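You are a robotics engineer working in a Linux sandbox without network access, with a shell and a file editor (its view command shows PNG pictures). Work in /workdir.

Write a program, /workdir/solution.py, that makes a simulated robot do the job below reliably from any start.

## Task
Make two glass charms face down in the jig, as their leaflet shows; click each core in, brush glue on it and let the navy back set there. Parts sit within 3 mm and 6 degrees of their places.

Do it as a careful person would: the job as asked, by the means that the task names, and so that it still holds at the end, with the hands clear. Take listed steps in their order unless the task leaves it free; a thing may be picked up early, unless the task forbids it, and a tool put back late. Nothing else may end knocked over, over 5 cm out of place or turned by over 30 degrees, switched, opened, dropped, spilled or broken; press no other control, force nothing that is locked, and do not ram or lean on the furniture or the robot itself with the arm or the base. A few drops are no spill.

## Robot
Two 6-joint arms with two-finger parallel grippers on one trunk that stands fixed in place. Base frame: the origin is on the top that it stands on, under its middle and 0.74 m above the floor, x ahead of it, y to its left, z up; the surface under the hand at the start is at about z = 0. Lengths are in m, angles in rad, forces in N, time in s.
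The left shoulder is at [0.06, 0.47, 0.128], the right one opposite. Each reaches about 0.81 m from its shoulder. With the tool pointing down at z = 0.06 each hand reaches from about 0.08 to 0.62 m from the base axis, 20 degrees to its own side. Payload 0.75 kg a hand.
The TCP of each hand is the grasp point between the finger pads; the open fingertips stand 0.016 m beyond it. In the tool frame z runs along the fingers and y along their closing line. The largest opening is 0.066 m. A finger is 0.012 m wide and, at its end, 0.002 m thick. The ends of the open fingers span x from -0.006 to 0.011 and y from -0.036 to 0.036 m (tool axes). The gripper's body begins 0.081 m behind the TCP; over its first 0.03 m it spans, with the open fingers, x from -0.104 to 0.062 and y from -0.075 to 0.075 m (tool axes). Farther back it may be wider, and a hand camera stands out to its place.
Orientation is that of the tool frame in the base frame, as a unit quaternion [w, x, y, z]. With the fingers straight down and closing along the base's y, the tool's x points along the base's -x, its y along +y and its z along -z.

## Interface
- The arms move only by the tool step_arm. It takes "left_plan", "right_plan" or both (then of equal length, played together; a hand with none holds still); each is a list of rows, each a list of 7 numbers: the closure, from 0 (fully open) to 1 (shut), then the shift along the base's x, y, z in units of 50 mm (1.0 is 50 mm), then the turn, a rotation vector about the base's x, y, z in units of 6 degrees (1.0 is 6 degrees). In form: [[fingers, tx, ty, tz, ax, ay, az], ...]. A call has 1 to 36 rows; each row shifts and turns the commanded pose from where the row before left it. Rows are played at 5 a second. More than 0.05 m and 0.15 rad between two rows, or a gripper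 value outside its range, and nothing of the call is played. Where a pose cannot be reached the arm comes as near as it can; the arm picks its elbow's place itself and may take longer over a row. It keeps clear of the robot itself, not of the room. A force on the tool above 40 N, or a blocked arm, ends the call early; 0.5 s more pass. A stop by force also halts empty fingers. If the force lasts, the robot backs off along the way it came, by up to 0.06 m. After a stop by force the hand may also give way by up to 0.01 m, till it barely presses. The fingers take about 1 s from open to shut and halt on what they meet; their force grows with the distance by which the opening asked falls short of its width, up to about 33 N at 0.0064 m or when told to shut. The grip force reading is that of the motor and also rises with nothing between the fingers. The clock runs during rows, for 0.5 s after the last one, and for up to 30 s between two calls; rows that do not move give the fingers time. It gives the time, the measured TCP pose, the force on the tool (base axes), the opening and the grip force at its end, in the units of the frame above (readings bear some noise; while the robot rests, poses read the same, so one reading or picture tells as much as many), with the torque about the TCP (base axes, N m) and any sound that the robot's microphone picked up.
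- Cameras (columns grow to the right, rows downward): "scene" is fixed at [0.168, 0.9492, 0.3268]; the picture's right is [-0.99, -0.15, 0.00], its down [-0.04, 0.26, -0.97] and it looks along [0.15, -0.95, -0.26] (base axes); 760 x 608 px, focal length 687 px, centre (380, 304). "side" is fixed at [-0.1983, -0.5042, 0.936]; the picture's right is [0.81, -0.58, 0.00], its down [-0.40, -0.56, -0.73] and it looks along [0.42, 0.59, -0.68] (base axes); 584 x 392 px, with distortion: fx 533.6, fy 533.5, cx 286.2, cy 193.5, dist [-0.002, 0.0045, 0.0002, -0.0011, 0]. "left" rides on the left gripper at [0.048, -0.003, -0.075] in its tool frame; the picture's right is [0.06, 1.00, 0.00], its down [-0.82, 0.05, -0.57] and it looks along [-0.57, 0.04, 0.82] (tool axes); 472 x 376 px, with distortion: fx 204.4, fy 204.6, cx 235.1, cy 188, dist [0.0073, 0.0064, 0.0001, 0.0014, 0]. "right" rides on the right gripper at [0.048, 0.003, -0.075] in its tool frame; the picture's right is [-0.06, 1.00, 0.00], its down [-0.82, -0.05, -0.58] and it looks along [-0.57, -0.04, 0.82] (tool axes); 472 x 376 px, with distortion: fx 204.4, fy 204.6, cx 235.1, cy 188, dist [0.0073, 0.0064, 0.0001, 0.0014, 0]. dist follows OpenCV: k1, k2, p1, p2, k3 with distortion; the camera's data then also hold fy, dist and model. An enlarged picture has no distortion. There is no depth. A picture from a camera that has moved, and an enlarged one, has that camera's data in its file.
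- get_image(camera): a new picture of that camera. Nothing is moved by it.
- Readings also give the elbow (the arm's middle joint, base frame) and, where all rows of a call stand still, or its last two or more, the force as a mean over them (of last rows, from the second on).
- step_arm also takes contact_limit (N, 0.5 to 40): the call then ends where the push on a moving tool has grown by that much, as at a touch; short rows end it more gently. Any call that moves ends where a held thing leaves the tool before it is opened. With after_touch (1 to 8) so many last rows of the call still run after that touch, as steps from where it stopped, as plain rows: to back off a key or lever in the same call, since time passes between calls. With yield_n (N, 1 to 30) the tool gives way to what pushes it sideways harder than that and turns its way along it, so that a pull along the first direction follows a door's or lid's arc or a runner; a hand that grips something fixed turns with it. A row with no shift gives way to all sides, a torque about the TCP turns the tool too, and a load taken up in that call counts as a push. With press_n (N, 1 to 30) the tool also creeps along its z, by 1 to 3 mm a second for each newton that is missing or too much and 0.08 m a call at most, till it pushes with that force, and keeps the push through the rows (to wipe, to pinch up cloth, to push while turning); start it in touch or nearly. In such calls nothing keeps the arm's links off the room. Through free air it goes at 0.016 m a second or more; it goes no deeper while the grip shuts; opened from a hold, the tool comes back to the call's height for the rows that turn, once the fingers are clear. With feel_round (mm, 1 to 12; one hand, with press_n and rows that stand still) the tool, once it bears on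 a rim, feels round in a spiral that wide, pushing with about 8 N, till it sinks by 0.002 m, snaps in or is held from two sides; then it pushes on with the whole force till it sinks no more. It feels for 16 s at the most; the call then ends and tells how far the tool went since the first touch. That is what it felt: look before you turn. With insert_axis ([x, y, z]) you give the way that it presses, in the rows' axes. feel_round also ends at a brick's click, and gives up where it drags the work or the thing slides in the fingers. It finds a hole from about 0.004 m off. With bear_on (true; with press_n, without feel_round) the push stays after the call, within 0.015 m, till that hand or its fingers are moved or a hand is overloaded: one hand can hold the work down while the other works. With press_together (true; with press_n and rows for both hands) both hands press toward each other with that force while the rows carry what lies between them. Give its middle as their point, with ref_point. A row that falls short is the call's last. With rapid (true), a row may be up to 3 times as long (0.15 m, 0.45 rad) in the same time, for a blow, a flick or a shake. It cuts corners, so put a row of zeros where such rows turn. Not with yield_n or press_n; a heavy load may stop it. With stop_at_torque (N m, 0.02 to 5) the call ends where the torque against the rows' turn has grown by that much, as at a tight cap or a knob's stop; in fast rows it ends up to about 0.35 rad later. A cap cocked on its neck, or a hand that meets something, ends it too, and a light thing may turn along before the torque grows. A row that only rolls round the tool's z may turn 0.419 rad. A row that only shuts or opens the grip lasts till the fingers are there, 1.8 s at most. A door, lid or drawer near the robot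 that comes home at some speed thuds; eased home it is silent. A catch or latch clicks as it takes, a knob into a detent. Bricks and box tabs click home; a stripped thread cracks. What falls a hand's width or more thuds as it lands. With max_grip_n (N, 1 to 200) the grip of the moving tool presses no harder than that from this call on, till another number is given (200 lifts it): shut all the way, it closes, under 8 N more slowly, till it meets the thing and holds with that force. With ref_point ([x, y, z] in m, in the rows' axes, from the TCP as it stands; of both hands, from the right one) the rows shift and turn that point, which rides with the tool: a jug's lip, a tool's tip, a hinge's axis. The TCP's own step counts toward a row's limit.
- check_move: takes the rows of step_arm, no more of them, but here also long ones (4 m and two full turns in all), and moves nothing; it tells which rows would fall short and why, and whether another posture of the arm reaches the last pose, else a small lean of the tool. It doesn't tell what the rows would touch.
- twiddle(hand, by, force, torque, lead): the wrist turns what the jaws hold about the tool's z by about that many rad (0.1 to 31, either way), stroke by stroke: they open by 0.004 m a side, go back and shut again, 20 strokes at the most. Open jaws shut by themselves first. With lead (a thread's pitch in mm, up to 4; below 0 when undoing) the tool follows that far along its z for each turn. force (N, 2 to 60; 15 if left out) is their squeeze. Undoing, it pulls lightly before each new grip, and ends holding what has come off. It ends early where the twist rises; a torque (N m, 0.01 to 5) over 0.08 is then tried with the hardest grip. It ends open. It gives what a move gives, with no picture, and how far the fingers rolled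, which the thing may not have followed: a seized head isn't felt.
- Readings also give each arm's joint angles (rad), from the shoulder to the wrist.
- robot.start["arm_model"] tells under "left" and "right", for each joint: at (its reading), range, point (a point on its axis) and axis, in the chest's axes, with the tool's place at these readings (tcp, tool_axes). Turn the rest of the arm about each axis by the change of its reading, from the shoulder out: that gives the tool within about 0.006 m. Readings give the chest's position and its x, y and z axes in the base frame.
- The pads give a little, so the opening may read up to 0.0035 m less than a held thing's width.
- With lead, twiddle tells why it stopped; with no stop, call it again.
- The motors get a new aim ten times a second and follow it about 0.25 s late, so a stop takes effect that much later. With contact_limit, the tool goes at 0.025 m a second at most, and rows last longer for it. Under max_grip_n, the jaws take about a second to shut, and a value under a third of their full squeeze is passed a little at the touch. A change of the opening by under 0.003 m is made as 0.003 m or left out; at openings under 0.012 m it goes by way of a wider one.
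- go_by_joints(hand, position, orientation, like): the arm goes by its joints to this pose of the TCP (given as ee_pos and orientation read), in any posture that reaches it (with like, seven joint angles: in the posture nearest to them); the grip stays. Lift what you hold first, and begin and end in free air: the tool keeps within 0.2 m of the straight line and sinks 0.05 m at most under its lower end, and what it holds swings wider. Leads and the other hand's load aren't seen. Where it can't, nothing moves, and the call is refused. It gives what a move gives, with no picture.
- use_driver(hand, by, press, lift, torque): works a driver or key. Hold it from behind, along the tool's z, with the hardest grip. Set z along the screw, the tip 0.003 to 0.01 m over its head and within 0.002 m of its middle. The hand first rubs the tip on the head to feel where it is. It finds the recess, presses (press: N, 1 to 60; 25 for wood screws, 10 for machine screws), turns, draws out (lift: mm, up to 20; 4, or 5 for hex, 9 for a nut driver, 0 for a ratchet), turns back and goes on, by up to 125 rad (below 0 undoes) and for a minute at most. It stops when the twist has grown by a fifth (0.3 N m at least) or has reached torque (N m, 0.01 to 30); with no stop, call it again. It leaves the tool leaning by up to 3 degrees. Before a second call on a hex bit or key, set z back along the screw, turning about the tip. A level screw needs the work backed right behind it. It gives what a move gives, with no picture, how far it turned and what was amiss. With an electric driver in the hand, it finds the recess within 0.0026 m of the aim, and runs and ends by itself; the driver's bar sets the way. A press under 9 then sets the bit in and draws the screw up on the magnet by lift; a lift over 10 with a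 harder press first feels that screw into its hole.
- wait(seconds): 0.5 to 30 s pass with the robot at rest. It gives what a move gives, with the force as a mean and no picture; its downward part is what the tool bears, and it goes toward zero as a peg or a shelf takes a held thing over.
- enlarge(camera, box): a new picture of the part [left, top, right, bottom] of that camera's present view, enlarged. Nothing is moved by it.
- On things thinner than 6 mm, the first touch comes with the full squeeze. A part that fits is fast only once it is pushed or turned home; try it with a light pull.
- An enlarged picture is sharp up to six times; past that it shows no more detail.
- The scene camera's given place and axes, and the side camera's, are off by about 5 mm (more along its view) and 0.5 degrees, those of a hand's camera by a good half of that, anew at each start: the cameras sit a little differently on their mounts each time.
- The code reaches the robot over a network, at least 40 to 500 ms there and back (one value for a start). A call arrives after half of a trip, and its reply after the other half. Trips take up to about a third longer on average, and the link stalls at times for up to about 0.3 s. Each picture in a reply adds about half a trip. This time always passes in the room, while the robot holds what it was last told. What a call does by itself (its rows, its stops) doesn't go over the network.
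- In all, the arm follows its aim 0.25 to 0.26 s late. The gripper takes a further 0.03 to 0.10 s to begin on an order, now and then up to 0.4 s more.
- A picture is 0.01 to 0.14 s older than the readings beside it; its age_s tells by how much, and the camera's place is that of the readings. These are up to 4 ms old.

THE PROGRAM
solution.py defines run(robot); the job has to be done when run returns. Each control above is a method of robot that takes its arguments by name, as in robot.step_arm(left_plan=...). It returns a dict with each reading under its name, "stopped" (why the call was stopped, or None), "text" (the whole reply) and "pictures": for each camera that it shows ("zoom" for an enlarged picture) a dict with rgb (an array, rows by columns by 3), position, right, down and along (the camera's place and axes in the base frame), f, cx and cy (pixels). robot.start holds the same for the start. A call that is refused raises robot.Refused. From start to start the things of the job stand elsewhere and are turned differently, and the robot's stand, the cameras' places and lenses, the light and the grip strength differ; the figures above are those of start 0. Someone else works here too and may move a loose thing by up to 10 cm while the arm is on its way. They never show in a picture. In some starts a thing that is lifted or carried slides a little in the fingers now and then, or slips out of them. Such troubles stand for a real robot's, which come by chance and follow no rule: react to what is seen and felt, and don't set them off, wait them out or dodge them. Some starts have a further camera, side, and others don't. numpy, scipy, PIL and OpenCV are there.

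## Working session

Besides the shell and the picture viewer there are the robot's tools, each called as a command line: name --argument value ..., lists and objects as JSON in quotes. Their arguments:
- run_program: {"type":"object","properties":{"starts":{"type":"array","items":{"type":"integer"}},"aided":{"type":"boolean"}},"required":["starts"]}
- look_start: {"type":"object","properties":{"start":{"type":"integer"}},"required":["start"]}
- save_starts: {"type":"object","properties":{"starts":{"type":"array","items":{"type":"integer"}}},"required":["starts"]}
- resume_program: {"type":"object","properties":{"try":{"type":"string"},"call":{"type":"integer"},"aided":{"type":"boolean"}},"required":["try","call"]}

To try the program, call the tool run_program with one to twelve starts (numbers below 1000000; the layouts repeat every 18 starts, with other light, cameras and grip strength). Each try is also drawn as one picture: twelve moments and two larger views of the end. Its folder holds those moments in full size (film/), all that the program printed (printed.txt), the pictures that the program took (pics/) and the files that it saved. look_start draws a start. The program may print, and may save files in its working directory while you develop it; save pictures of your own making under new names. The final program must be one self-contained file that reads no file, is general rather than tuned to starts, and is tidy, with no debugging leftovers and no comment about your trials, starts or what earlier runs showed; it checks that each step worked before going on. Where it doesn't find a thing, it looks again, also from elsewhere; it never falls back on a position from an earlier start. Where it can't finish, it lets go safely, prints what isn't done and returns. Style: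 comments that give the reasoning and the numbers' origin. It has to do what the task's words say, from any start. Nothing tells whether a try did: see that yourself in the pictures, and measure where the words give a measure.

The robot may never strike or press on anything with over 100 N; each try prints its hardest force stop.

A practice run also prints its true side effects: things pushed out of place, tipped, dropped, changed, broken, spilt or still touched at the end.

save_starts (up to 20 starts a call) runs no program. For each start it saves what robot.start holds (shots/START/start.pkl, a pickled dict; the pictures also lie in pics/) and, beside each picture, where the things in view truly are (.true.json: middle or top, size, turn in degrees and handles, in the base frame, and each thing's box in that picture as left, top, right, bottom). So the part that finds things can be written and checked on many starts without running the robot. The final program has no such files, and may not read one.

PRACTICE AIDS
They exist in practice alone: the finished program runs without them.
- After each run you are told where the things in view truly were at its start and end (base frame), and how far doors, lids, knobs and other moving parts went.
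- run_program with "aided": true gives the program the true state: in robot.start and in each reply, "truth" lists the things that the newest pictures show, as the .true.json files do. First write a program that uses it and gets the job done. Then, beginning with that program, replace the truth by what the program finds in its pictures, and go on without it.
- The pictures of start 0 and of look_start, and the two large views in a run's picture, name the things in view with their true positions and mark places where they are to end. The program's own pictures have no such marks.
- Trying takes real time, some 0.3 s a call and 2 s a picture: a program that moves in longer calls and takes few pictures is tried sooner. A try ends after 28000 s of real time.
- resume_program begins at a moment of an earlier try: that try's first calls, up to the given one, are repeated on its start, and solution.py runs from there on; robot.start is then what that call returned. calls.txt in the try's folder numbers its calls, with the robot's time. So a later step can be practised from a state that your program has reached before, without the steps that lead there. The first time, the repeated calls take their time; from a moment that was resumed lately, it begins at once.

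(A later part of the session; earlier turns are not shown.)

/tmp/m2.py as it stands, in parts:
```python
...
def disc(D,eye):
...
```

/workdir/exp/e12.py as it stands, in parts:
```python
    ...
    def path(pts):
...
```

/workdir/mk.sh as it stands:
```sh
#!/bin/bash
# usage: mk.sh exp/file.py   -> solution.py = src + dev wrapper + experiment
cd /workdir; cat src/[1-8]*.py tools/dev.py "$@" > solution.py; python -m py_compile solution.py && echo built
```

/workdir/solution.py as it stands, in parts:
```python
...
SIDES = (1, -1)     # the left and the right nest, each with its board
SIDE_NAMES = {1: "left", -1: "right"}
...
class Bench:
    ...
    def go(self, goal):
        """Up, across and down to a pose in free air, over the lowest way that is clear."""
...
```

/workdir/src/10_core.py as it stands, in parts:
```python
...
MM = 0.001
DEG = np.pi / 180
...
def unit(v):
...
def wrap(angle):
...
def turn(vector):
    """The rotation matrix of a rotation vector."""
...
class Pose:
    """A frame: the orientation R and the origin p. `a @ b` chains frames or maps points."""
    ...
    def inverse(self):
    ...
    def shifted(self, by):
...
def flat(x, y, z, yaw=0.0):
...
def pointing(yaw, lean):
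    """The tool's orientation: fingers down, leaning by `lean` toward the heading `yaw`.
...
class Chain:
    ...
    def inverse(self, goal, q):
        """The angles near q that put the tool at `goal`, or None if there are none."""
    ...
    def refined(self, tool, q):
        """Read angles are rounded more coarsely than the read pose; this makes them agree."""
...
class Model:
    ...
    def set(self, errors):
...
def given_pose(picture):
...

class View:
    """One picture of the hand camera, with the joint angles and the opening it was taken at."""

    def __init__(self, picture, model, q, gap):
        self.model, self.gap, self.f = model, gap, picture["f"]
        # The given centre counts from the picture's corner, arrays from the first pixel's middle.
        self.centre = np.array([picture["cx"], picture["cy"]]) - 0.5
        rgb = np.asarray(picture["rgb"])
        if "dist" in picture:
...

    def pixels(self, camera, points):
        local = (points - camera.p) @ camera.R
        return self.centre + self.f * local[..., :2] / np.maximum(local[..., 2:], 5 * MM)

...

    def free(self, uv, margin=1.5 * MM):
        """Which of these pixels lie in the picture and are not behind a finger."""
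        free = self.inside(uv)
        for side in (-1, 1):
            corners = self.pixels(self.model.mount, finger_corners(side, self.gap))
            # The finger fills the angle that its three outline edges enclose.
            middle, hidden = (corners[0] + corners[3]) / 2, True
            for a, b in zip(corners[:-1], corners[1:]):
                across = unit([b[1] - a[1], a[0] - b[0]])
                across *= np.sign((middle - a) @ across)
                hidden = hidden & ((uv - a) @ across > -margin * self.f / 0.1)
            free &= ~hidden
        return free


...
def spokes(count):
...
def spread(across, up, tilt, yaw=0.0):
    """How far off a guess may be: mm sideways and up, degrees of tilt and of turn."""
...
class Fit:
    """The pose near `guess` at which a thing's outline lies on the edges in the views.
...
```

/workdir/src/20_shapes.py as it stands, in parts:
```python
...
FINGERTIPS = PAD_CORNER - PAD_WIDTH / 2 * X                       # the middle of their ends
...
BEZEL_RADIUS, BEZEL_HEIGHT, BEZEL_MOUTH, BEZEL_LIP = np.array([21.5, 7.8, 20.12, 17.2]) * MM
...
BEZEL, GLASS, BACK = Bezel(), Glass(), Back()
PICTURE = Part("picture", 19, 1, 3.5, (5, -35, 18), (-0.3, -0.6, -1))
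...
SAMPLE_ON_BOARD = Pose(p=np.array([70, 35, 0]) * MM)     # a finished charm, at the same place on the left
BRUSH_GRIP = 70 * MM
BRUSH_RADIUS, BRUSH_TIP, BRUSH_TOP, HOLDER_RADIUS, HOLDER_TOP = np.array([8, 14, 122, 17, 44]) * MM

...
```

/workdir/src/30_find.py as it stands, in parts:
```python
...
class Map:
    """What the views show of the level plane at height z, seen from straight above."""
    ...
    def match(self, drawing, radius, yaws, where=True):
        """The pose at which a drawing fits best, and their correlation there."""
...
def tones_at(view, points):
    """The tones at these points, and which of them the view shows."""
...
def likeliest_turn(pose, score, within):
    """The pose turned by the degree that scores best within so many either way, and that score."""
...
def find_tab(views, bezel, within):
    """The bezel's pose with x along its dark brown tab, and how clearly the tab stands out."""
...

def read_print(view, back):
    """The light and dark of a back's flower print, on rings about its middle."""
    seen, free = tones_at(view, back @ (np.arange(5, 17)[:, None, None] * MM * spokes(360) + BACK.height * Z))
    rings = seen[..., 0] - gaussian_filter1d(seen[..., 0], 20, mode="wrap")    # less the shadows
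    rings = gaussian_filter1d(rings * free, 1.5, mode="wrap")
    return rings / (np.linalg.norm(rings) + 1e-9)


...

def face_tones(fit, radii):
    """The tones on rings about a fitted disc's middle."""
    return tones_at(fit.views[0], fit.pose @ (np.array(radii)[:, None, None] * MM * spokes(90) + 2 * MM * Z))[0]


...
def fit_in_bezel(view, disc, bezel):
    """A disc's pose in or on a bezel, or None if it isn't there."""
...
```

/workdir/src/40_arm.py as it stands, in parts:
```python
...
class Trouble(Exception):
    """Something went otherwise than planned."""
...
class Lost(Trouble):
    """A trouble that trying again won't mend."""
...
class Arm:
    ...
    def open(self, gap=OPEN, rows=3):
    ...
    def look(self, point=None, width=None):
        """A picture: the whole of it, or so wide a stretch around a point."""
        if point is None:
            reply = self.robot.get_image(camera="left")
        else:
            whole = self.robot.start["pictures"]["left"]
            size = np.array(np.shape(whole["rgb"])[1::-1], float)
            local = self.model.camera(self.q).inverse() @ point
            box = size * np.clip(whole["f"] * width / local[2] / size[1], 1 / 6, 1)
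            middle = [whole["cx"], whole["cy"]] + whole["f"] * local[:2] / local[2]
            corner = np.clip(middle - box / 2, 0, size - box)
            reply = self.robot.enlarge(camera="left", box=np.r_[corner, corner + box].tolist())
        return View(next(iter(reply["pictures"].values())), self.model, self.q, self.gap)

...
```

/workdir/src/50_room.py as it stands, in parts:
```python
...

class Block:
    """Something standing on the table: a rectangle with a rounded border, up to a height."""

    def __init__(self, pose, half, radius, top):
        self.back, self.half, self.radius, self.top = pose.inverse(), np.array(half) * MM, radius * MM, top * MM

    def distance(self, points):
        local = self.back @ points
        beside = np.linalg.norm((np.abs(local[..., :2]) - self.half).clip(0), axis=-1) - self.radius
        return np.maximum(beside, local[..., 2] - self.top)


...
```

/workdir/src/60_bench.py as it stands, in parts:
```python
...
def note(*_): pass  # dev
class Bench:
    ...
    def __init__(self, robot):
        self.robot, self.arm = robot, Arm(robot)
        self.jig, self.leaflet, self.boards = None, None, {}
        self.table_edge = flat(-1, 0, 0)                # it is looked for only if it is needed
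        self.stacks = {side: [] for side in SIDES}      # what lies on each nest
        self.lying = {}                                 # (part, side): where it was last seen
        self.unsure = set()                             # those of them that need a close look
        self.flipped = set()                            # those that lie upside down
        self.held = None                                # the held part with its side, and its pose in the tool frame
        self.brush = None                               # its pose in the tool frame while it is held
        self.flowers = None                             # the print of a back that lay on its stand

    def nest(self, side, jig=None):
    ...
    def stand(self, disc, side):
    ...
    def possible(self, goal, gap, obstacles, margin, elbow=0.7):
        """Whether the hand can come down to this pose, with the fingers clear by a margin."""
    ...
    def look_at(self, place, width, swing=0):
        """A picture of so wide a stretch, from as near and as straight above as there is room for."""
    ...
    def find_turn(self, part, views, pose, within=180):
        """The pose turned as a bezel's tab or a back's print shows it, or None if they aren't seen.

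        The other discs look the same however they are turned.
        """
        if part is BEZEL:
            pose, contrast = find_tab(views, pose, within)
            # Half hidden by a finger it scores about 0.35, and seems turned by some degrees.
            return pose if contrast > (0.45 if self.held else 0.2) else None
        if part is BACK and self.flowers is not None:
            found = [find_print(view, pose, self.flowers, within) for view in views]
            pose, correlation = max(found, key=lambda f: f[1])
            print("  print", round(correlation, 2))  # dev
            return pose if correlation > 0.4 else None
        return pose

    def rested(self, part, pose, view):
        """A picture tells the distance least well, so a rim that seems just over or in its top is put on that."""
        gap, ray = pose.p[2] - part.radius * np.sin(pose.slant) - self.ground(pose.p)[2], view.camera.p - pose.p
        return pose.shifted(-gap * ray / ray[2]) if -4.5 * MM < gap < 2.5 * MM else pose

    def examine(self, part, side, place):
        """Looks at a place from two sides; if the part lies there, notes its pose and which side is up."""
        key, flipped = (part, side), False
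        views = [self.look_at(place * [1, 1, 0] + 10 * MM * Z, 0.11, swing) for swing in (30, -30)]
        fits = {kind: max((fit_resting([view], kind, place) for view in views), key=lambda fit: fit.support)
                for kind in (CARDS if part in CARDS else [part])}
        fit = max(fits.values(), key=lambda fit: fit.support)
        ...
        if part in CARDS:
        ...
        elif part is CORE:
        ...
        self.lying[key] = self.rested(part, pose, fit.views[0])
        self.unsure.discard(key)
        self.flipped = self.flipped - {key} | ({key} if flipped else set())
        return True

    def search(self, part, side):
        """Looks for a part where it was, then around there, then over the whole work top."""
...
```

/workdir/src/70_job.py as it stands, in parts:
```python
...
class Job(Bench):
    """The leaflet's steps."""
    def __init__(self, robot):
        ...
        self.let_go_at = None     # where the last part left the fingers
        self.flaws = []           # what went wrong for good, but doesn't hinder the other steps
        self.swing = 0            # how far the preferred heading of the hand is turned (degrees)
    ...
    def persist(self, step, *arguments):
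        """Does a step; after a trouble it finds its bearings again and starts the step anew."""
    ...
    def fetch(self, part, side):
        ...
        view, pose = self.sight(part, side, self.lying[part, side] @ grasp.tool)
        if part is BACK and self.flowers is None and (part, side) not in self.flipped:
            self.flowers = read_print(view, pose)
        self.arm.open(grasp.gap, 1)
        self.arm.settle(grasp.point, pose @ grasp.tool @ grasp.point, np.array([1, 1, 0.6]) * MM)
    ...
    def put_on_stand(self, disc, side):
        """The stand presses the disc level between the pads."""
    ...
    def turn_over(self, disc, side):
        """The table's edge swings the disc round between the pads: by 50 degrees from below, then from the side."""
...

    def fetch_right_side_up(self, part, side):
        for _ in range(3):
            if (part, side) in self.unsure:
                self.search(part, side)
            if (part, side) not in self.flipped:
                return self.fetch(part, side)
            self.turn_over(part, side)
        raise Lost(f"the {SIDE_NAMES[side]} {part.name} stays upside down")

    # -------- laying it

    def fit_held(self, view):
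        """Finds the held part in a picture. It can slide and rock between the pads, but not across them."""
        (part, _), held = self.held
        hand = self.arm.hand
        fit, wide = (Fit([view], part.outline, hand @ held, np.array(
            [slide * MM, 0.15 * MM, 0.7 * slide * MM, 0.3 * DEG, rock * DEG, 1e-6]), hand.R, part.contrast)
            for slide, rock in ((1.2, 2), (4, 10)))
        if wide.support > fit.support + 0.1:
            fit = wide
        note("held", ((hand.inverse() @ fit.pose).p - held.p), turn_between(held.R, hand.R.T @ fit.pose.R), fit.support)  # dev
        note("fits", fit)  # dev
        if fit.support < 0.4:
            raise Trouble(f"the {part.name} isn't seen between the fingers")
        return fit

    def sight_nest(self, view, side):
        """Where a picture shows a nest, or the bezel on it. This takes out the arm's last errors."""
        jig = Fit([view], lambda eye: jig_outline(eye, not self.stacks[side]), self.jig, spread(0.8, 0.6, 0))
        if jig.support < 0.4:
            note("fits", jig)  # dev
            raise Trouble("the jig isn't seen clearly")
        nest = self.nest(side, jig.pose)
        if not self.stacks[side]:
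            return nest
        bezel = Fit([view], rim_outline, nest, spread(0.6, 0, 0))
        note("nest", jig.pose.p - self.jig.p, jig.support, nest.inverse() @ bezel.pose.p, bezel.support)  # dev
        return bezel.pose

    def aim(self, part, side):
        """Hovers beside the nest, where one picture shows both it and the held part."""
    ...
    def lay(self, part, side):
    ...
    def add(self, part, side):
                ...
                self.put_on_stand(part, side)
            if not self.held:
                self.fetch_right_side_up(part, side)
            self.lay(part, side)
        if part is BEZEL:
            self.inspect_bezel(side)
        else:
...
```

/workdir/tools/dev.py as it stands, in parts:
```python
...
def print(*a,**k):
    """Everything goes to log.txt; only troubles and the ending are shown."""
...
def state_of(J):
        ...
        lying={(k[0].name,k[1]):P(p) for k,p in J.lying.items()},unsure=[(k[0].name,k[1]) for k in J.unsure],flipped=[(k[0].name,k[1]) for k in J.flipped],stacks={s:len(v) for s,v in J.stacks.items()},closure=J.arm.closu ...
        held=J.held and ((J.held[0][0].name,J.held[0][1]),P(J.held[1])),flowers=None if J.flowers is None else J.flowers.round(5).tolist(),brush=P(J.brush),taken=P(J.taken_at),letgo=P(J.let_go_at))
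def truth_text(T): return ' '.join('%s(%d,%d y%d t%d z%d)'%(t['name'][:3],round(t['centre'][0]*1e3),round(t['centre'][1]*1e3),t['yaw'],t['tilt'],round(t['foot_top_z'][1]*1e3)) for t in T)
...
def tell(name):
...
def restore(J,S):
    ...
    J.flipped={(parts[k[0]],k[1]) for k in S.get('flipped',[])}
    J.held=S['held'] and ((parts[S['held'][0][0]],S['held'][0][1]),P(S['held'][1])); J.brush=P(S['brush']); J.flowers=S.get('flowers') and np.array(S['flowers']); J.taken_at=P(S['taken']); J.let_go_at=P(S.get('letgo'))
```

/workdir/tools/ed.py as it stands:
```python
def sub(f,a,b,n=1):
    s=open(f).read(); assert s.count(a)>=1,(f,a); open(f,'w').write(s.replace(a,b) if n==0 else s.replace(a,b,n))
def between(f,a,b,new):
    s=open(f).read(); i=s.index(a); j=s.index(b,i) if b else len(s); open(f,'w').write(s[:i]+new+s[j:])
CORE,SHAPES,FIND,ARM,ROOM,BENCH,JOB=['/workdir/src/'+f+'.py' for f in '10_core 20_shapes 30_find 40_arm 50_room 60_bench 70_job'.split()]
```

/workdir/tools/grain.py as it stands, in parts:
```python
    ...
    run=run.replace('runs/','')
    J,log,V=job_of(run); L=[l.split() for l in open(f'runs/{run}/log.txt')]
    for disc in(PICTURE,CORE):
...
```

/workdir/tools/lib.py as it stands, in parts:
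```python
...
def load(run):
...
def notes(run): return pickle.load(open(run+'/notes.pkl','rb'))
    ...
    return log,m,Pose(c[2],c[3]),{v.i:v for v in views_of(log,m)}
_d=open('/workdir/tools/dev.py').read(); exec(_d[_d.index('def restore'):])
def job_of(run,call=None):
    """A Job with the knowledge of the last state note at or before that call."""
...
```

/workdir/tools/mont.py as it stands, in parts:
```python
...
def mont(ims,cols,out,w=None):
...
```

```bash
cd /workdir && cat > tools/e_turn.py <<'E'
from ed import *
# ---- views
between(CORE,'class View:','    def pixels(self, camera, points):','''def box_around(whole, camera, point, width):
    """The part of a camera's whole picture that shows so wide a stretch around a point."""
    size, local = np.array(np.shape(whole["rgb"])[1::-1], float), camera.inverse() @ point
    box = size * np.clip(whole["f"] * width / local[2] / size[1], 1 / 6, 1)
    middle = [whole["cx"], whole["cy"]] + whole["f"] * local[:2] / local[2]
    corner = np.clip(middle - box / 2, 0, size - box)
    return np.r_[corner, corner + box].tolist()


class Photo:
    """One picture, less its lens's distortion and some of its grain."""

    def __init__(self, picture):
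        self.f = picture["f"]
        # The given centre counts from the picture's corner, arrays from the first pixel's middle.
        self.centre = np.array([picture["cx"], picture["cy"]]) - 0.5
        rgb = np.asarray(picture["rgb"])
        if "dist" in picture:
            lens = np.array([[self.f, 0, self.centre[0]], [0, self.f, self.centre[1]], [0, 0, 1]])
            given = lens.copy()
            given[1, 1] = picture["fy"]
            rgb = cv2.undistort(rgb, given, np.array(picture["dist"], float), None, lens)
        self.rgb = cv2.GaussianBlur(rgb.astype(np.float32), (0, 0), 0.9)
        self.size = np.array(rgb.shape[1::-1])

''')
sub(CORE,'''    def free(self, uv, margin=1.5 * MM):
''','''
class SceneView(Photo):
    """A picture of the fixed camera, whose place is reckoned in the frame of what it looks at."""

    def __init__(self, picture, frame):
        super().__init__(picture)
        self.camera, self.free = frame.inverse() @ given_pose(picture), self.inside


class View(Photo):
    """A picture of the hand camera, with the joint angles and the opening it was taken at."""

    def __init__(self, picture, model, q, gap):
        super().__init__(picture)
        self.model, self.gap = model, gap
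        self.q = model.chain.refined(given_pose(picture) @ model.given_mount.inverse(), q)

    @property
    def camera(self):
        return self.model.camera(self.q)

    def free(self, uv, margin=1.5 * MM):
''')
between(ARM,'''            whole = self.robot.start["pictures"]["left"]''','        return View(','''            box = box_around(self.robot.start["pictures"]["left"], self.model.camera(self.q), point, width)
            reply = self.robot.enlarge(camera="left", box=box)
''')
# ---- prints
between(FIND,'def read_print(view, back):','def face_tones','''def read_print(view, disc, pose):
    """The light and dark of a back's flowers or a core's grain, on rings about its middle."""
    seen, free = tones_at(view, pose @ (np.arange(5, 17.1, 0.5)[:, None, None] * MM * spokes(360) + disc.height * Z))
    # Shadows and glare change slowly, along the rings as well as across them.
    rings = seen[..., 0] - gaussian_filter1d(seen[..., 0], 12, mode="wrap")
    rings = gaussian_filter1d(rings * free, 1.5, mode="wrap")
    rings -= gaussian_filter1d(rings, 5, axis=0, mode="nearest")
    return rings / (np.linalg.norm(rings) + 1e-9)


def find_print(view, disc, pose, known, within):
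    """The disc's pose turned so that its print matches a known one, and their correlation."""
    score = np.fft.irfft((np.fft.rfft(read_print(view, disc, pose)) * np.fft.rfft(known).conj()).sum(0))
    return likeliest_turn(pose, score, within)


def copied_drawing(view, face):
    """The middle of a round face as a view shows it."""
    def drawing(x, y):
        middle = np.hypot(x, y) < 15
        return [(middle, tones_at(view, face @ (np.stack([x, y, 0 * x], -1) * MM))[0][middle])]
    return drawing


''')
sub(BENCH,'''        self.flowers = None                             # the print of a back that lay on its stand
''','''        self.prints = {}                                # the face of a back and of a core, as they lay on their stands
''')
between(BENCH,'''        """The pose turned as a bezel's tab''','    def rested','''        """The pose turned as a bezel's tab or a disc's print shows it, or None if they are missing.

        From above, a glass or a picture looks the same however it is turned.
        """
        if part is BEZEL:
            pose, contrast = find_tab(views, pose, within)
            # Half hidden by a finger it scores about 0.35, and seems turned by some degrees.
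            return pose if contrast > (0.45 if self.held else 0.2) else None
        if part not in self.prints:
            return pose
        found = [find_print(view, part, pose, self.prints[part], within) for view in views]
        turned, correlation = max(found, key=lambda f: f[1])
        print("  print", round(correlation, 2), round(wrap(turned.yaw - pose.yaw) / DEG))  # dev
        # A wrong turn scores under 0.25. A core's grain is faint enough to be lost in a glare.
        return turned if correlation > 0.4 else pose if part is CORE else None

''')
sub(JOB,'''        if part is BACK and self.flowers is None and (part, side) not in self.flipped:
            self.flowers = read_print(view, pose)
''','''        if part in (CORE, BACK) and part not in self.prints and (part, side) not in self.flipped:
            self.prints[part] = read_print(view, part, pose)
''')
sub('/workdir/tools/dev.py',"flowers=None if J.flowers is None else J.flowers.round(5).tolist()","prints={k.name:v.round(5).tolist() for k,v in J.prints.items()},spun=list(J.spun)")
sub('/workdir/tools/dev.py',"J.flowers=S.get('flowers') and np.array(S['flowers'])","J.prints={parts[k]:np.array(v) for k,v in S.get('prints',{}).items()}; J.spun=set(S.get('spun',[]))")
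E
python tools/e_turn.py; grep -n "\.hand" src/10_core.py src/30_find.py src/50_room.py; grep -n "view\.hand\|v\.hand" src/*.py tools/*.py | head
cat > tools/grain2.py <<'E'
from lib import *
G=fit_in_bezel.__globals__; G['print']=lambda *a:None; P=__builtins__.print
for run in sys.argv[1:]:
    run=run.replace('runs/','')
    J,log,V=job_of(run); L=[l.split() for l in open(f'runs/{run}/log.txt')]; res=[]
    for disc in(CORE,BACK):
        known=None
        for side in SIDES:
            j=next((j for j,l in enumerate(L) if l[1:3]==[disc.name,str(side)]),None)
            if j is None: continue
            i0=int(L[j][0]); i1=int(next(l for l in L[j:] if l[1:3]==['in','bezel'])[0]); ih=[int(l[0]) for l in L[j:] if l[1]=='held'][0]
            f=Fit([V[i0]],disc.outline,J.stand(disc,side),spread(2.5,.7,.7)); J.stacks={1:[BEZEL],-1:[BEZEL]}
            if known is None: known=read_print(V[i0],disc,f.pose)
            p=fit_in_bezel(V[i1],disc,J.sight_nest(V[i1],side))
            items=[(V[i0],f.pose)]*(side<0)+[(V[i1],p)]*(p is not None)
            hand=J.arm.model.hand(V[ih].q); g=flat(*(hand@FINGERTIPS),J.jig.yaw); h=Fit([V[ih]],disc.outline,g,spread(2,2,3)); items.append((V[ih],h.pose))
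            for v,pose in items:
                s=np.fft.irfft((np.fft.rfft(read_print(v,disc,pose))*np.fft.rfft(known).conj()).sum(0)); k=s.argmax(); far=np.abs((np.arange(360)-k+180)%360-180)>12
                res.append('%+3d %.2f/%.2f'%((k+180)%360-180,s.max(),s[far].max()))
        res.append('||')
    P(run[4:],' '.join(res))
E
python tools/grain2.py runs/080_* runs/079_* runs/076_* 2>&1 | tail -30
```

```text
src/10_core.py:168:        return self.hand(q) @ self.mount
tools/t13.py:5:    v=V[i]; P=v.hand@held; e=P.inverse()@v.camera.p; u=unit(e*[1,1,0]); w=np.cross(Z,u); print(e*1e3)
tools/t29.py:14:            v=V[int(w[0])]; g=v.hand@grip_point(lean,1*MM); f=Fit([v],BACK.outline,flat(*g,J.jig.yaw),spread(2.5,1,2)); t,c=find_print(v,f.pose,known); print('  held',round(wrap(t.yaw-J.jig.yaw)/DEG),round(c,2),round(f.support,2))
tools/t31.py:18:    hand=v.hand; f=Fit([v],outline,hand@held,np.array([slide*MM,.15*MM,.7*slide*MM,.3*DEG,rock*DEG,1e-6]),hand.R); new=hand.inverse()@f.pose
tools/t35.py:23:pickle.dump([(a,b,c,{k:x for k,x in v.__dict__.items() if k not in('model','raw')},v.model.camera(v.q).R,v.model.camera(v.q).p,v.hand.R,v.hand.p,v.model.mount.R,v.model.mount.p,g) for a,b,c,v,g in S],open('/tmp/held.pkl','wb'))
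tools/t36.py:15:            h=v.hand; ahead=unit(h.R[:,0]*[-1,-1,0]); B=np.stack([ahead,np.cross(Z,ahead),Z])
tools/yaws.py:13:            hy=lambda v:np.arctan2(-v.hand.R[0,1],v.hand.R[1,1])/DEG
start25  +0 0.69/0.16  +0 0.69/0.13  +1 0.73/0.14  +0 0.71/0.16  +0 0.64/0.09 ||  +0 0.99/0.10  +0 0.98/0.10  +0 0.98/0.10  +0 0.98/0.10  +0 0.93/0.11 ||
start37  +0 0.49/0.15  +0 0.76/0.17  +0 0.65/0.13  +0 0.62/0.10 || -56 0.09/0.08  +0 0.99/0.10  +1 0.69/0.10  -1 0.49/0.11 ||
start41 || ||
start45  +0 0.49/0.12  +0 0.51/0.17  +0 0.65/0.11  +1 0.51/0.14  +1 0.56/0.08 ||  +0 0.95/0.10  +0 0.97/0.10  +0 0.98/0.10  +0 0.97/0.10  +0 0.92/0.11 ||
start48  -1 0.71/0.18  +0 0.66/0.18  +0 0.84/0.16  +0 0.67/0.18  +0 0.65/0.14 ||  +0 0.96/0.11  +0 0.97/0.10  +0 0.99/0.10  +0 0.93/0.11  +1 0.93/0.11 ||
start54  +0 0.70/0.19  +0 0.69/0.16  +0 0.86/0.16  +0 0.74/0.17  +0 0.59/0.18 ||  -1 0.98/0.10  +0 0.96/0.10  +0 0.98/0.10  +0 0.98/0.10  +0 0.89/0.11 ||
start58  +1 0.66/0.16  +1 0.59/0.15  +0 0.78/0.17  -1 0.67/0.17  +0 0.49/0.13 ||  +0 0.96/0.11  +0 0.98/0.11  +1 0.97/0.10  +0 0.98/0.10  +0 0.92/0.11 ||
start72 || ||
start54  +0 0.65/0.18  +0 0.69/0.15  +0 0.84/0.16  +0 0.70/0.15  +1 0.66/0.19 ||  +0 0.98/0.11  +0 0.98/0.10  +0 0.99/0.10  +0 0.99/0.11  +1 0.84/0.12 ||
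start58  +1 0.67/0.17  +1 0.65/0.16  +0 0.77/0.14  -1 0.65/0.18  +0 0.55/0.18 ||  +1 0.95/0.11  +0 0.98/0.10  +0 0.99/0.10  +0 0.97/0.11  +0 0.93/0.10 ||
start71  -2 0.70/0.19  -1 0.69/0.19  +0 0.84/0.17  +0 0.68/0.17  +0 0.56/0.12 ||  -1 0.88/0.12  -1 0.96/0.10  +0 0.99/0.10  +0 0.99/0.11  +2 0.96/0.10 ||
start72  +0 0.74/0.17  +1 0.63/0.11  +0 0.83/0.16  -5 0.76/0.16  -5 0.62/0.13 ||  +1 0.97/0.10  +0 0.97/0.10  +0 0.98/0.10  +2 0.98/0.10  +0 0.89/0.11 ||
start51 || ||
```

```bash
cd /workdir && cat > tools/e_show.py <<'E'
from ed import *
sub(BENCH,'''        self.held = None        ''','''        self.spun = set()                               # the sides whose picture may have turned unseen
        self.held = None        ''')
sub(BENCH,'''        self.unsure.discard(key)
        self.flipped =''','''        self.unsure.discard(key)
        if part is PICTURE:
            self.spun.add(side)
        self.flipped =''')
sub(JOB,'''        self.flaws = []   ''','''        self.sample = None        # a drawing of the sample charm's picture, made if one is needed
        self.flaws = []   ''')
between(JOB,'    def fetch_right_side_up','    # -------- laying it','''    def fetch_right_side_up(self, part, side):
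        for _ in range(3):
            if (part, side) in self.unsure:
                self.search(part, side)
            if (part, side) not in self.flipped:
                return self.fetch(part, side)
            self.turn_over(part, side)
        raise Lost(f"the {SIDE_NAMES[side]} {part.name} stays upside down")

    def sight_sample(self):
        face = self.boards[1] @ SAMPLE_ON_BOARD.shifted(SAMPLE_PICTURE * Z)
        self.sample = copied_drawing(self.look_at(face.p, 0.08), face)
        note("pic")  # dev

    def showing_poses(self):
        """Poses over the work top in which the scene camera sees a held disc's underside, the nearest first."""
        eye, obstacles = self.robot.start["pictures"]["scene"]["position"], self.obstacles()
        for place in sorted(SHOWING_PLACES, key=lambda place: np.linalg.norm(eye - place)):
            ray = unit(eye - place)
            poses = [Pose(pointing(np.arctan2(ray[1], ray[0]), np.arccos(-ray[2]) - aslant * DEG), place)
                     for aslant in (30, 40, 50)]
            yield from [pose for pose in poses if self.possible(pose, self.arm.gap, obstacles, 20 * MM)][:1]

    def read_picture(self):
        """Finds how the held picture is turned, by comparing its print with the sample's. Tells whether it could."""
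        arm, whole, (key, held) = self.arm, self.robot.start["pictures"]["scene"], self.held
        for pose in self.showing_poses():
            self.go(pose)
            face = arm.hand @ held @ Pose(turn(X * np.pi))
            reply = self.robot.enlarge(camera="scene", box=box_around(whole, given_pose(whole), face.p, 0.15))
            note("pic")  # dev
            # That camera's errors and the first joint's come to some 25 mm here.
            plan = Map([SceneView(reply["pictures"]["zoom"], face)], 0, (-0.06, -0.06), (0.06, 0.06), 0.6 * MM)
            found, correlation = plan.match(self.sample, 0.016, np.arange(360) * DEG)
            print("  shown", pose.p * 1e3, round(180 - pose.slant / DEG), found.p * 1e3, round(found.yaw / DEG), round(correlation, 2))  # dev
            if correlation > 0.5:
                self.held = (key, held @ flat(0, 0, 0, -found.yaw))
                return True
        return False

    def set_upright(self, side):
        """A picture's blank side doesn't tell how it has turned in a fall, so its print is looked at."""
        if not self.read_picture():
            self.flaws.append(f"the {SIDE_NAMES[side]} picture may lie askew")
        tool = self.nest(side).shifted((BEZEL_HEIGHT + 3 * MM) * Z) @ self.held[1].inverse()
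        if not self.possible(tool, 2 * PICTURE.radius + 6 * MM, self.obstacles(), -1 * MM):
            self.put_on_stand(PICTURE, side)
            raise Trouble("the picture needs another grip")
        self.spun.discard(side)

''')
sub(JOB,'''                self.fetch_right_side_up(part, side)
            self.lay(part, side)''','''                self.fetch_right_side_up(part, side)
            if part is PICTURE and side in self.spun:
                self.set_upright(side)
            self.lay(part, side)''')
sub(JOB,'''            if not self.held:
                self.fetch_right_side_up''','''            if not self.held:
                if part is PICTURE and (part, side) in self.unsure and self.sample is None:
                    self.sight_sample()
                self.fetch_right_side_up''')
sub(SHAPES,'''BRUSH_GRIP = 70 * MM
''','''SAMPLE_PICTURE = 14 * MM     # it lies face up with its tab along the board, and its picture this high
BRUSH_GRIP = 70 * MM
''')
sub(ROOM,'''

class Block:''','''# Places over the boards and the jig at which a disc is held up to the scene camera.
SHOWING_PLACES = np.array([(x, y, 0.13) for x in (0.2, 0.27) for y in (0.1, 0.25, 0.38, 0.45)])


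class Block:''')
E
python tools/e_show.py
cat > exp/show.py <<'E'
def experiment(robot):
    J=Job(robot); J.persist(J.prepare); J.sight_sample()
    for side in SIDES:
        J.fetch(PICTURE,side)
        keep=J.held; poses=list(J.showing_poses()); print('! poses',len(poses))
        for pose in poses[:3] if side>0 else poses[:1]:
            J.showing_poses=lambda:[pose]
            J.read_picture(); tell('picture'); print('!',LINES[-2]); J.held=keep
        del J.showing_poses
        J.put_on_stand(PICTURE,side)
E
./mk.sh exp/show.py
```

```text
built
```

run_program --starts '[25,37]' --aided true

```text
start 25: the program ran to its end; ended at 177 s after 76 calls; force stops 0; side effects: none; picture: runs/085_start25/film.png
truly, at the start (base frame, m): brass bezel middle [0.403, 0.253, 0.004], turned -39.0 degrees; glass cabochon middle [0.202, 0.436, 0.018], turned -87.0 degrees; picture disc middle [0.285, 0.37, 0.019], turned -87.0 degrees; navy card back middle [0.357, 0.373, 0.019], turned -87.0 degrees; brass bezel middle [0.284, -0.033, 0.012], turned 48.0 degrees; glass cabochon middle [0.194, -0.042, 0.018], turned -109.0 degrees; picture disc middle [0.292, -0.002, 0.019], turned -109.0 degrees; navy card back middle [0.361, -0.026, 0.019], turned -109.0 degrees; inked core middle [0.282, 0.44, 0.02], turned -87.0 degrees; inked core middle [0.27, -0.068, 0.02], turned -109.0 degrees; album page middle [0.375, -0.463, 0.017], turned -90.0 degrees; album page middle [0.375, -0.551, 0.017], turned -90.0 degrees; album front cover middle [0.375, -0.375, 0.018], turned -90.0 degrees; album leaflet middle [0.559, -0.375, 0.133], turned -90.0 degrees; page board middle [0.375, -0.375, 0.008], turned -90.0 degrees; nut board middle [0.245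, -0.525, 0.004], turned -90.0 degrees
truly, at the end (base frame, m): brass bezel middle [0.403, 0.253, 0.004], turned -39.0 degrees; glass cabochon middle [0.202, 0.436, 0.018], turned -87.0 degrees; picture disc middle [0.287, 0.371, 0.019], turned -68.0 degrees; navy card back middle [0.357, 0.373, 0.019], turned -87.0 degrees; brass bezel middle [0.284, -0.033, 0.012], turned 48.0 degrees; glass cabochon middle [0.194, -0.042, 0.018], turned -109.0 degrees; picture disc middle [0.301, 0.125, 0.024], turned -136.0 degrees; navy card back middle [0.361, -0.026, 0.019], turned -109.0 degrees; inked core middle [0.282, 0.44, 0.02], turned -87.0 degrees; inked core middle [0.27, -0.068, 0.02], turned -109.0 degrees; right layer board middle [0.276, -0.034, 0.022], turned -109.0 degrees; brush glue middle [0.331, -0.089, 0.068], turned -109.0 degrees; album page middle [0.375, -0.463, 0.017], turned -90.0 degrees; album page middle [0.375, -0.551, 0.017], turned -90.0 degrees; album front cover middle [0.375, -0.375, 0.018], turned -90.0 degrees; album leaflet middle [0.559, -0.375, 0.133], turned -90.0 degrees
 49 ! poses 4
 51 !  51   shown [200. 450. 130.] 73 [0.6 4.2 0. ] 180 0.76
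 53 !  53   shown [270. 450. 130.] 72 [0.6 3.  0. ] 179 0.76
 55 !  55   shown [200. 380. 130.] 62 [0.6 6.6 0. ] 180 0.77
 73 ! poses 4
 75 !  75   shown [200. 450. 130.] 73 [1.8 2.4 0. ] 179 0.75
 76 !  self.play(poses):
           ~~~~~~~~~^^^^^^^
  File "solution.py", line 955, in play
    raise Dropped("the held thing has left the fingers")
<run_path>.Dropped: the held thing has left the fingers

start 37: the program ran to its end; ended at 114 s after 56 calls; force stops 0; side effects: none; picture: runs/085_start37/film.png
truly, at the start (base frame, m): brass bezel middle [0.409, 0.14, 0.004], turned -16.0 degrees; glass cabochon middle [0.272, 0.449, 0.018], turned -118.0 degrees; picture disc middle [0.31, 0.35, 0.019], turned -118.0 degrees; navy card back middle [0.374, 0.316, 0.019], turned -118.0 degrees; brass bezel middle [0.167, -0.104, 0.004], turned -29.0 degrees; glass cabochon middle [0.283, -0.077, 0.018], turned -89.0 degrees; picture disc middle [0.361, -0.005, 0.019], turned -89.0 degrees; navy card back middle [0.433, -0.004, 0.019], turned -89.0 degrees; inked core middle [0.343, 0.411, 0.02], turned -118.0 degrees; inked core middle [0.363, -0.075, 0.02], turned -89.0 degrees; album page middle [0.375, -0.463, 0.017], turned -90.0 degrees; album page middle [0.375, -0.551, 0.017], turned -90.0 degrees; album front cover middle [0.375, -0.375, 0.018], turned -90.0 degrees; album leaflet middle [0.559, -0.375, 0.133], turned -90.0 degrees; page board middle [0.375, -0.375, 0.008], turned -90.0 degrees; nut board middle [0.245, -0.525, 0.004], turned -90.0 degrees
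truly, at the end (base frame, m): brass bezel middle [0.409, 0.14, 0.004], turned -16.0 degrees; glass cabochon middle [0.272, 0.449, 0.018], turned -118.0 degrees; picture disc middle [0.21, 0.32, 0.001], turned -110.0 degrees; navy card back middle [0.374, 0.316, 0.019], turned -118.0 degrees; brass bezel middle [0.167, -0.104, 0.004], turned -29.0 degrees; glass cabochon middle [0.283, -0.077, 0.018], turned -89.0 degrees; picture disc middle [0.361, -0.005, 0.019], turned -89.0 degrees; navy card back middle [0.433, -0.004, 0.019], turned -89.0 degrees; inked core middle [0.343, 0.411, 0.02], turned -118.0 degrees; inked core middle [0.363, -0.075, 0.02], turned -89.0 degrees; left layer board middle [0.322, 0.383, 0.009], turned -118.0 degrees; sample charm middle [0.408, 0.377, 0.014], turned -118.0 degrees; album page middle [0.375, -0.463, 0.017], turned -90.0 degrees; album page middle [0.375, -0.551, 0.017], turned -90.0 degrees; album front cover middle [0.375, -0.375, 0.018], turned -90.0 degrees; album leaflet middle [0.559, -0.375, 0.133], turned -90.0 degrees
 49 ! poses 8
 51 !  51   shown [200. 100. 130.] 83 [1.2 9.  0. ] 180 0.75
 53 !  53   shown [270. 100. 130.] 82 [ 1.2 10.2  0. ] 180 0.75
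 55 !  55   shown [200. 250. 130.] 80 [1.8 9.6 0. ] 180 0.75
 56 !  self.play(poses):
           ~~~~~~~~~^^^^^^^
  File "solution.py", line 955, in play
    raise Dropped("the held thing has left the fingers")
<run_path>.Dropped: the held thing has left the fingers
```

```bash
cd /workdir && cat tools/see.py; tail -22 runs/085_start25/log.txt | cut -c1-200 | grep -v '^ *File\|~~\|self\.' ; python - <<'E'
import sys; sys.path.insert(0,'tools')
from lib import *
ims=[]
for run in('085_start25','085_start37'):
    log=load('runs/'+run)
    for i,(n,k,r) in enumerate(log):
        if i>40 and 'left_ee_pos' in r: print(i,n,len(k.get('left_plan',[])),r['time'],np.array(r['left_ee_pos'])*1e3,r['left_finger_gap'],r['left_gripper_force'],r['stopped'])
    z=[i for i,(n,k,r) in enumerate(log) if n=='enlarge' and k['camera']=='scene']
    s=[n[0] for n in notes('runs/'+run) if n[1:]==('pic',)][0] if 0 else None
    pics=[n[0] for n in notes('runs/'+run) if len(n)==2 and n[1]=='pic']
    ims+=[cv2.resize(list(log[i][2]['pictures'].values())[0]['rgb'][:,:,::-1],(520,416)) for i in pics[:3]]
mont(ims,3,'view/a.png')
E
```

```text
from lib import *
# usage: see.py run [cols] [slice or call numbers]  : noted pictures with overlays
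run=sys.argv[1]; cols=int(sys.argv[2]) if len(sys.argv)>2 else 5
log=load('runs/'+run); N={n[0]:n for n in notes('runs/'+run)}; ims=[]
I=[i for i,(n,k,r) in enumerate(log) if i and r.get('pictures') and i in N]
if len(sys.argv)>3: I=eval('I['+sys.argv[3]+']') if ':' in sys.argv[3] else [int(i) for i in sys.argv[3].split(',') if log[int(i)][2].get('pictures')]
w=min(944,1760//cols)
for i in I:
    im=list(log[i][2]['pictures'].values())[0]['rgb'][:,:,::-1]; k=w/im.shape[1]; im=cv2.resize(im,None,fx=k,fy=k,interpolation=cv2.INTER_AREA if k<1 else cv2.INTER_CUBIC); n=N.get(i,(i,''))
    if n[1]=='fits':
        for uv,ok in n[2]:
            for u,o in list(zip((uv+.5)*k-.5,ok))[::1 if k>1 else 2]: cv2.circle(im,tuple((u*16).round().astype(int).tolist()),14,(255,0,255) if o else (255,255,0),-1,cv2.LINE_AA,4)
    cv2.putText(im,f'{i} {n[1] if n[1]!="fits" else ""}',(5,22),0,.7,(0,0,255),2); ims.append(im)
mont(ims,cols,'view/a.png')
    J.put_on_stand(PICTURE,side)
    return arm.follow(up + across[1:-1] + down)
    raise Dropped("the held thing has left the fingers")
<run_path>.Dropped: the held thing has left the fingers

41 step_arm 6 59.2 [293.6 369.9  79.8] 0.066 0.0 None
42 step_arm 1 60.0 [289.4 368.2  78.5] 0.066 0.0 None
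43 step_arm 20 64.6 [291.3 368.7  72. ] 0.066 0.0 None
45 step_arm 1 65.7 [290.7 369.2  71.5] 0.051 0.0 None
46 step_arm 20 70.3 [288.6 367.1  41.8] 0.051 0.1 None
47 step_arm 20 74.8 [287.7 366.5  33.5] 0.051 0.0 None
48 step_arm 1 76.6 [287.3 366.4  32.1] 0.0372 5.6 None
49 step_arm 8 78.8 [288.1 366.9  70.9] 0.0372 5.4 None
50 step_arm 28 85.1 [207.7 449.8 133.9] 0.0372 6.3 None
52 step_arm 2 92.4 [276.7 450.8 126.2] 0.0372 6.1 None
54 step_arm 3 99.8 [208.8 383.  129.6] 0.0372 5.4 None
56 step_arm 24 111.5 [287.1 367.8  85.7] 0.0372 5.7 None
57 step_arm 1 112.2 [291.1 369.2  89.6] 0.0372 6.4 None
58 step_arm 20 116.8 [290.5 370.4  84.1] 0.0372 5.7 None
59 step_arm 20 121.4 [292.2 369.5  51.2] 0.0372 5.3 None
60 step_arm 20 126.0 [289.7 369.7  44.4] 0.0372 5.8 None
61 step_arm 10 128.6 [290.3 368.9  32.4] 0.0372 5.6 None
62 step_arm 1 130.0 [290.3 369.   32.3] 0.0452 0.1 None
63 step_arm 8 132.2 [289.9 368.5  68.7] 0.0452 0.0 None
64 step_arm 2 133.4 [290.4 368.2  70.3] 0.066 0.1 None
65 step_arm 13 136.6 [297.9  -4.5  77. ] 0.066 0.0 None
66 step_arm 1 137.4 [294.9  -9.   80.3] 0.066 0.0 None
67 step_arm 20 141.9 [292.1  -9.4  72.6] 0.066 0.0 None
69 step_arm 1 143.5 [292.   -9.2  72.1] 0.051 0.0 None
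70 step_arm 20 148.1 [294.6  -7.7  45.5] 0.051 0.0 None
71 step_arm 20 152.6 [294.5  -6.5  35.9] 0.051 0.0 None
72 step_arm 1 154.9 [294.3  -6.1  34.4] 0.0372 3.3 None
73 step_arm 8 157.1 [295.2  -8.7  65.4] 0.0372 3.4 None
74 step_arm 27 163.3 [208.5 444.9 151.4] 0.0372 3.6 None
76 step_arm 36 177.2 [300.2  72.4 114.6] 0.0188 0.0 stopped in row 29 (left hand): the held thing left the tool; the commanded pose is now the measured one
41 step_arm 9 62.5 [313.5 351.5  75.5] 0.066 0.1 None
42 step_arm 1 63.3 [310.8 346.6  78.7] 0.066 0.1 None
43 step_arm 20 68.0 [313. 346.  77.] 0.066 0.0 None
45 step_arm 1 69.1 [312.7 346.1  75.9] 0.051 0.0 None
46 step_arm 20 73.7 [310.9 346.3  42.9] 0.051 0.1 None
47 step_arm 20 78.3 [312.2 346.2  34.7] 0.051 0.1 None
48 step_arm 1 80.7 [311.6 345.9  33.5] 0.0372 3.5 None
49 step_arm 8 82.8 [312.7 345.5  69.3] 0.0372 4.0 None
50 step_arm 17 87.0 [201.3 101.4 136.3] 0.0372 3.8 None
52 step_arm 3 94.5 [266.4  98.9 129.2] 0.0372 3.8 None
54 step_arm 6 102.9 [204.7 249.  126. ] 0.0372 3.9 None
56 step_arm 22 113.6 [244.1 334.7  65.1] 0.0201 0.1 stopped in row 17 (left hand): the held thing left the tool; the commanded pose is now the measured one
```

View /workdir/view/a.png

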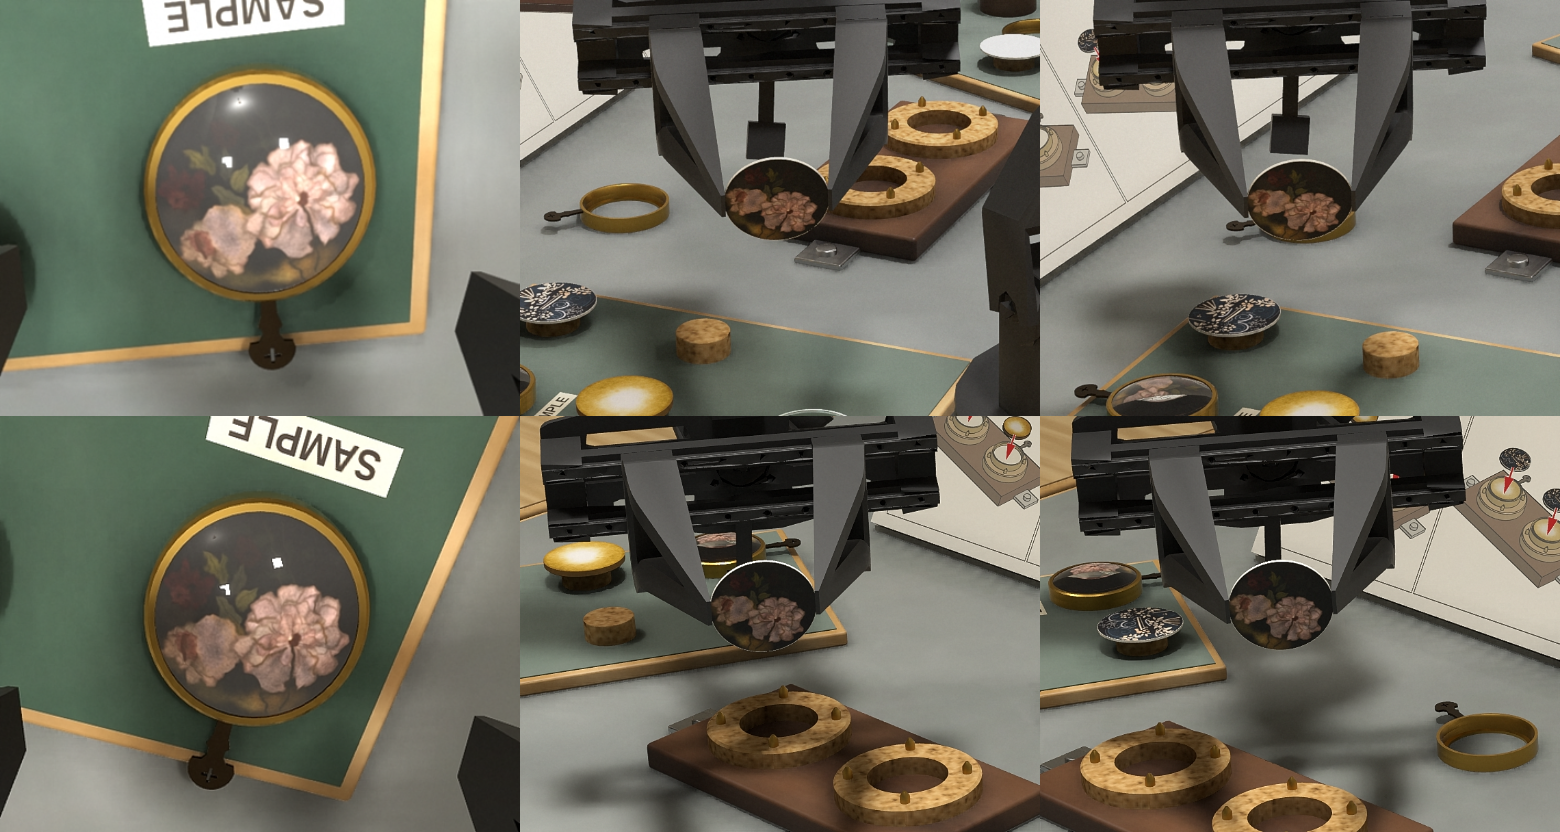

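```bash
cd /workdir && python - <<'E'
import sys; sys.path.insert(0,'tools')
from ed import *
sub(JOB,"Pose(turn(X * np.pi))\n            reply","Pose(turn(Y * np.pi))\n            reply")
sub(JOB,"(0.06, 0.06), 0.6 * MM)","(0.06, 0.06), 0.8 * MM)")
sub(JOB,"np.arange(360) * DEG)\n            print(\"  shown","np.arange(0, 360, 2) * DEG)\n            print(\"  shown")
sub(SHAPES,"SAMPLE_PICTURE = 14 * MM     # it lies face up with its tab along the board, and its picture this high","SAMPLE_PICTURE = 14 * MM     # the height of its picture, which lies like one on a stand turned over about y")
E
./mk.sh exp/show.py; python tools/drops.py runs/080_* runs/076_* runs/07[0-5]* 2>/dev/null | cut -c1-150 | tail -30
```

```text
built
start25 115 bezel -1 F 12 after 6 s row 11 of 33 from [238. -22.  41.] to [268.  18.  61.] jig [280. 159.] (258,5 z15 t17)
start25 184 glass -1 F 4 after 3 s row 8  of 8 from [189. -43.  17.] to [189. -46.  53.] jig [280. 159.] (195,-43 z18 t2)
start25 211 glass -1 F 4 after 39 s row 8  of 20 from [280. 119.  32.] to [280. 118.  33.] jig [280. 159.] (285,200 z20 t0) (286,120 z23 t13)
start37 205 core 1 F 4 after 5 s row 8  of 8 from [343. 409.  55.] to [320. 201.  76.] jig [283. 159.] (346,269 z2 t0)
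start37 240 core 1 F 4 after 2 s row 5  of 8 from [345. 267.   0.] to [346. 267.  17.] jig [283. 159.] (345,269 z2 t0)
start37 256 core 1 F 4 after 2 s row 5  of 8 from [344. 267.   1.] to [343. 268.  14.] jig [283. 159.] (345,268 z2 t0)
start37 412 back 1 F 4 after 4 s row 5  of 5 from [371. 316.  50.] to [307. 178.  79.] jig [283. 159.] (344,233 z1 t0)
start41 152 glass 1 F 4 after 14 s row 4  of 20 from [315. 170.  63.] to [291. 201.  44.] jig [289. 156.] (286,197 z24 t18)
start41 196 glass -1 F 4 after 29 s row 5  of 20 from [288. 116.  33.] to [292. 118.  35.] jig [289. 156.] (285,201 z20 t0) (286,124 z24 t28)
start58 167 picture 1 F 4 after 12 s row 4  of 20 from [359. 177.  64.] to [336. 204.  36.] jig [336. 160.] (347,190 z28 t0)
start72 115 glass 1 F 4 after 32 s row 5  of 20 from [342. 202.  30.] to [349. 211.  32.] jig [343. 163.] (335,204 z24 t29)
87 3563
```

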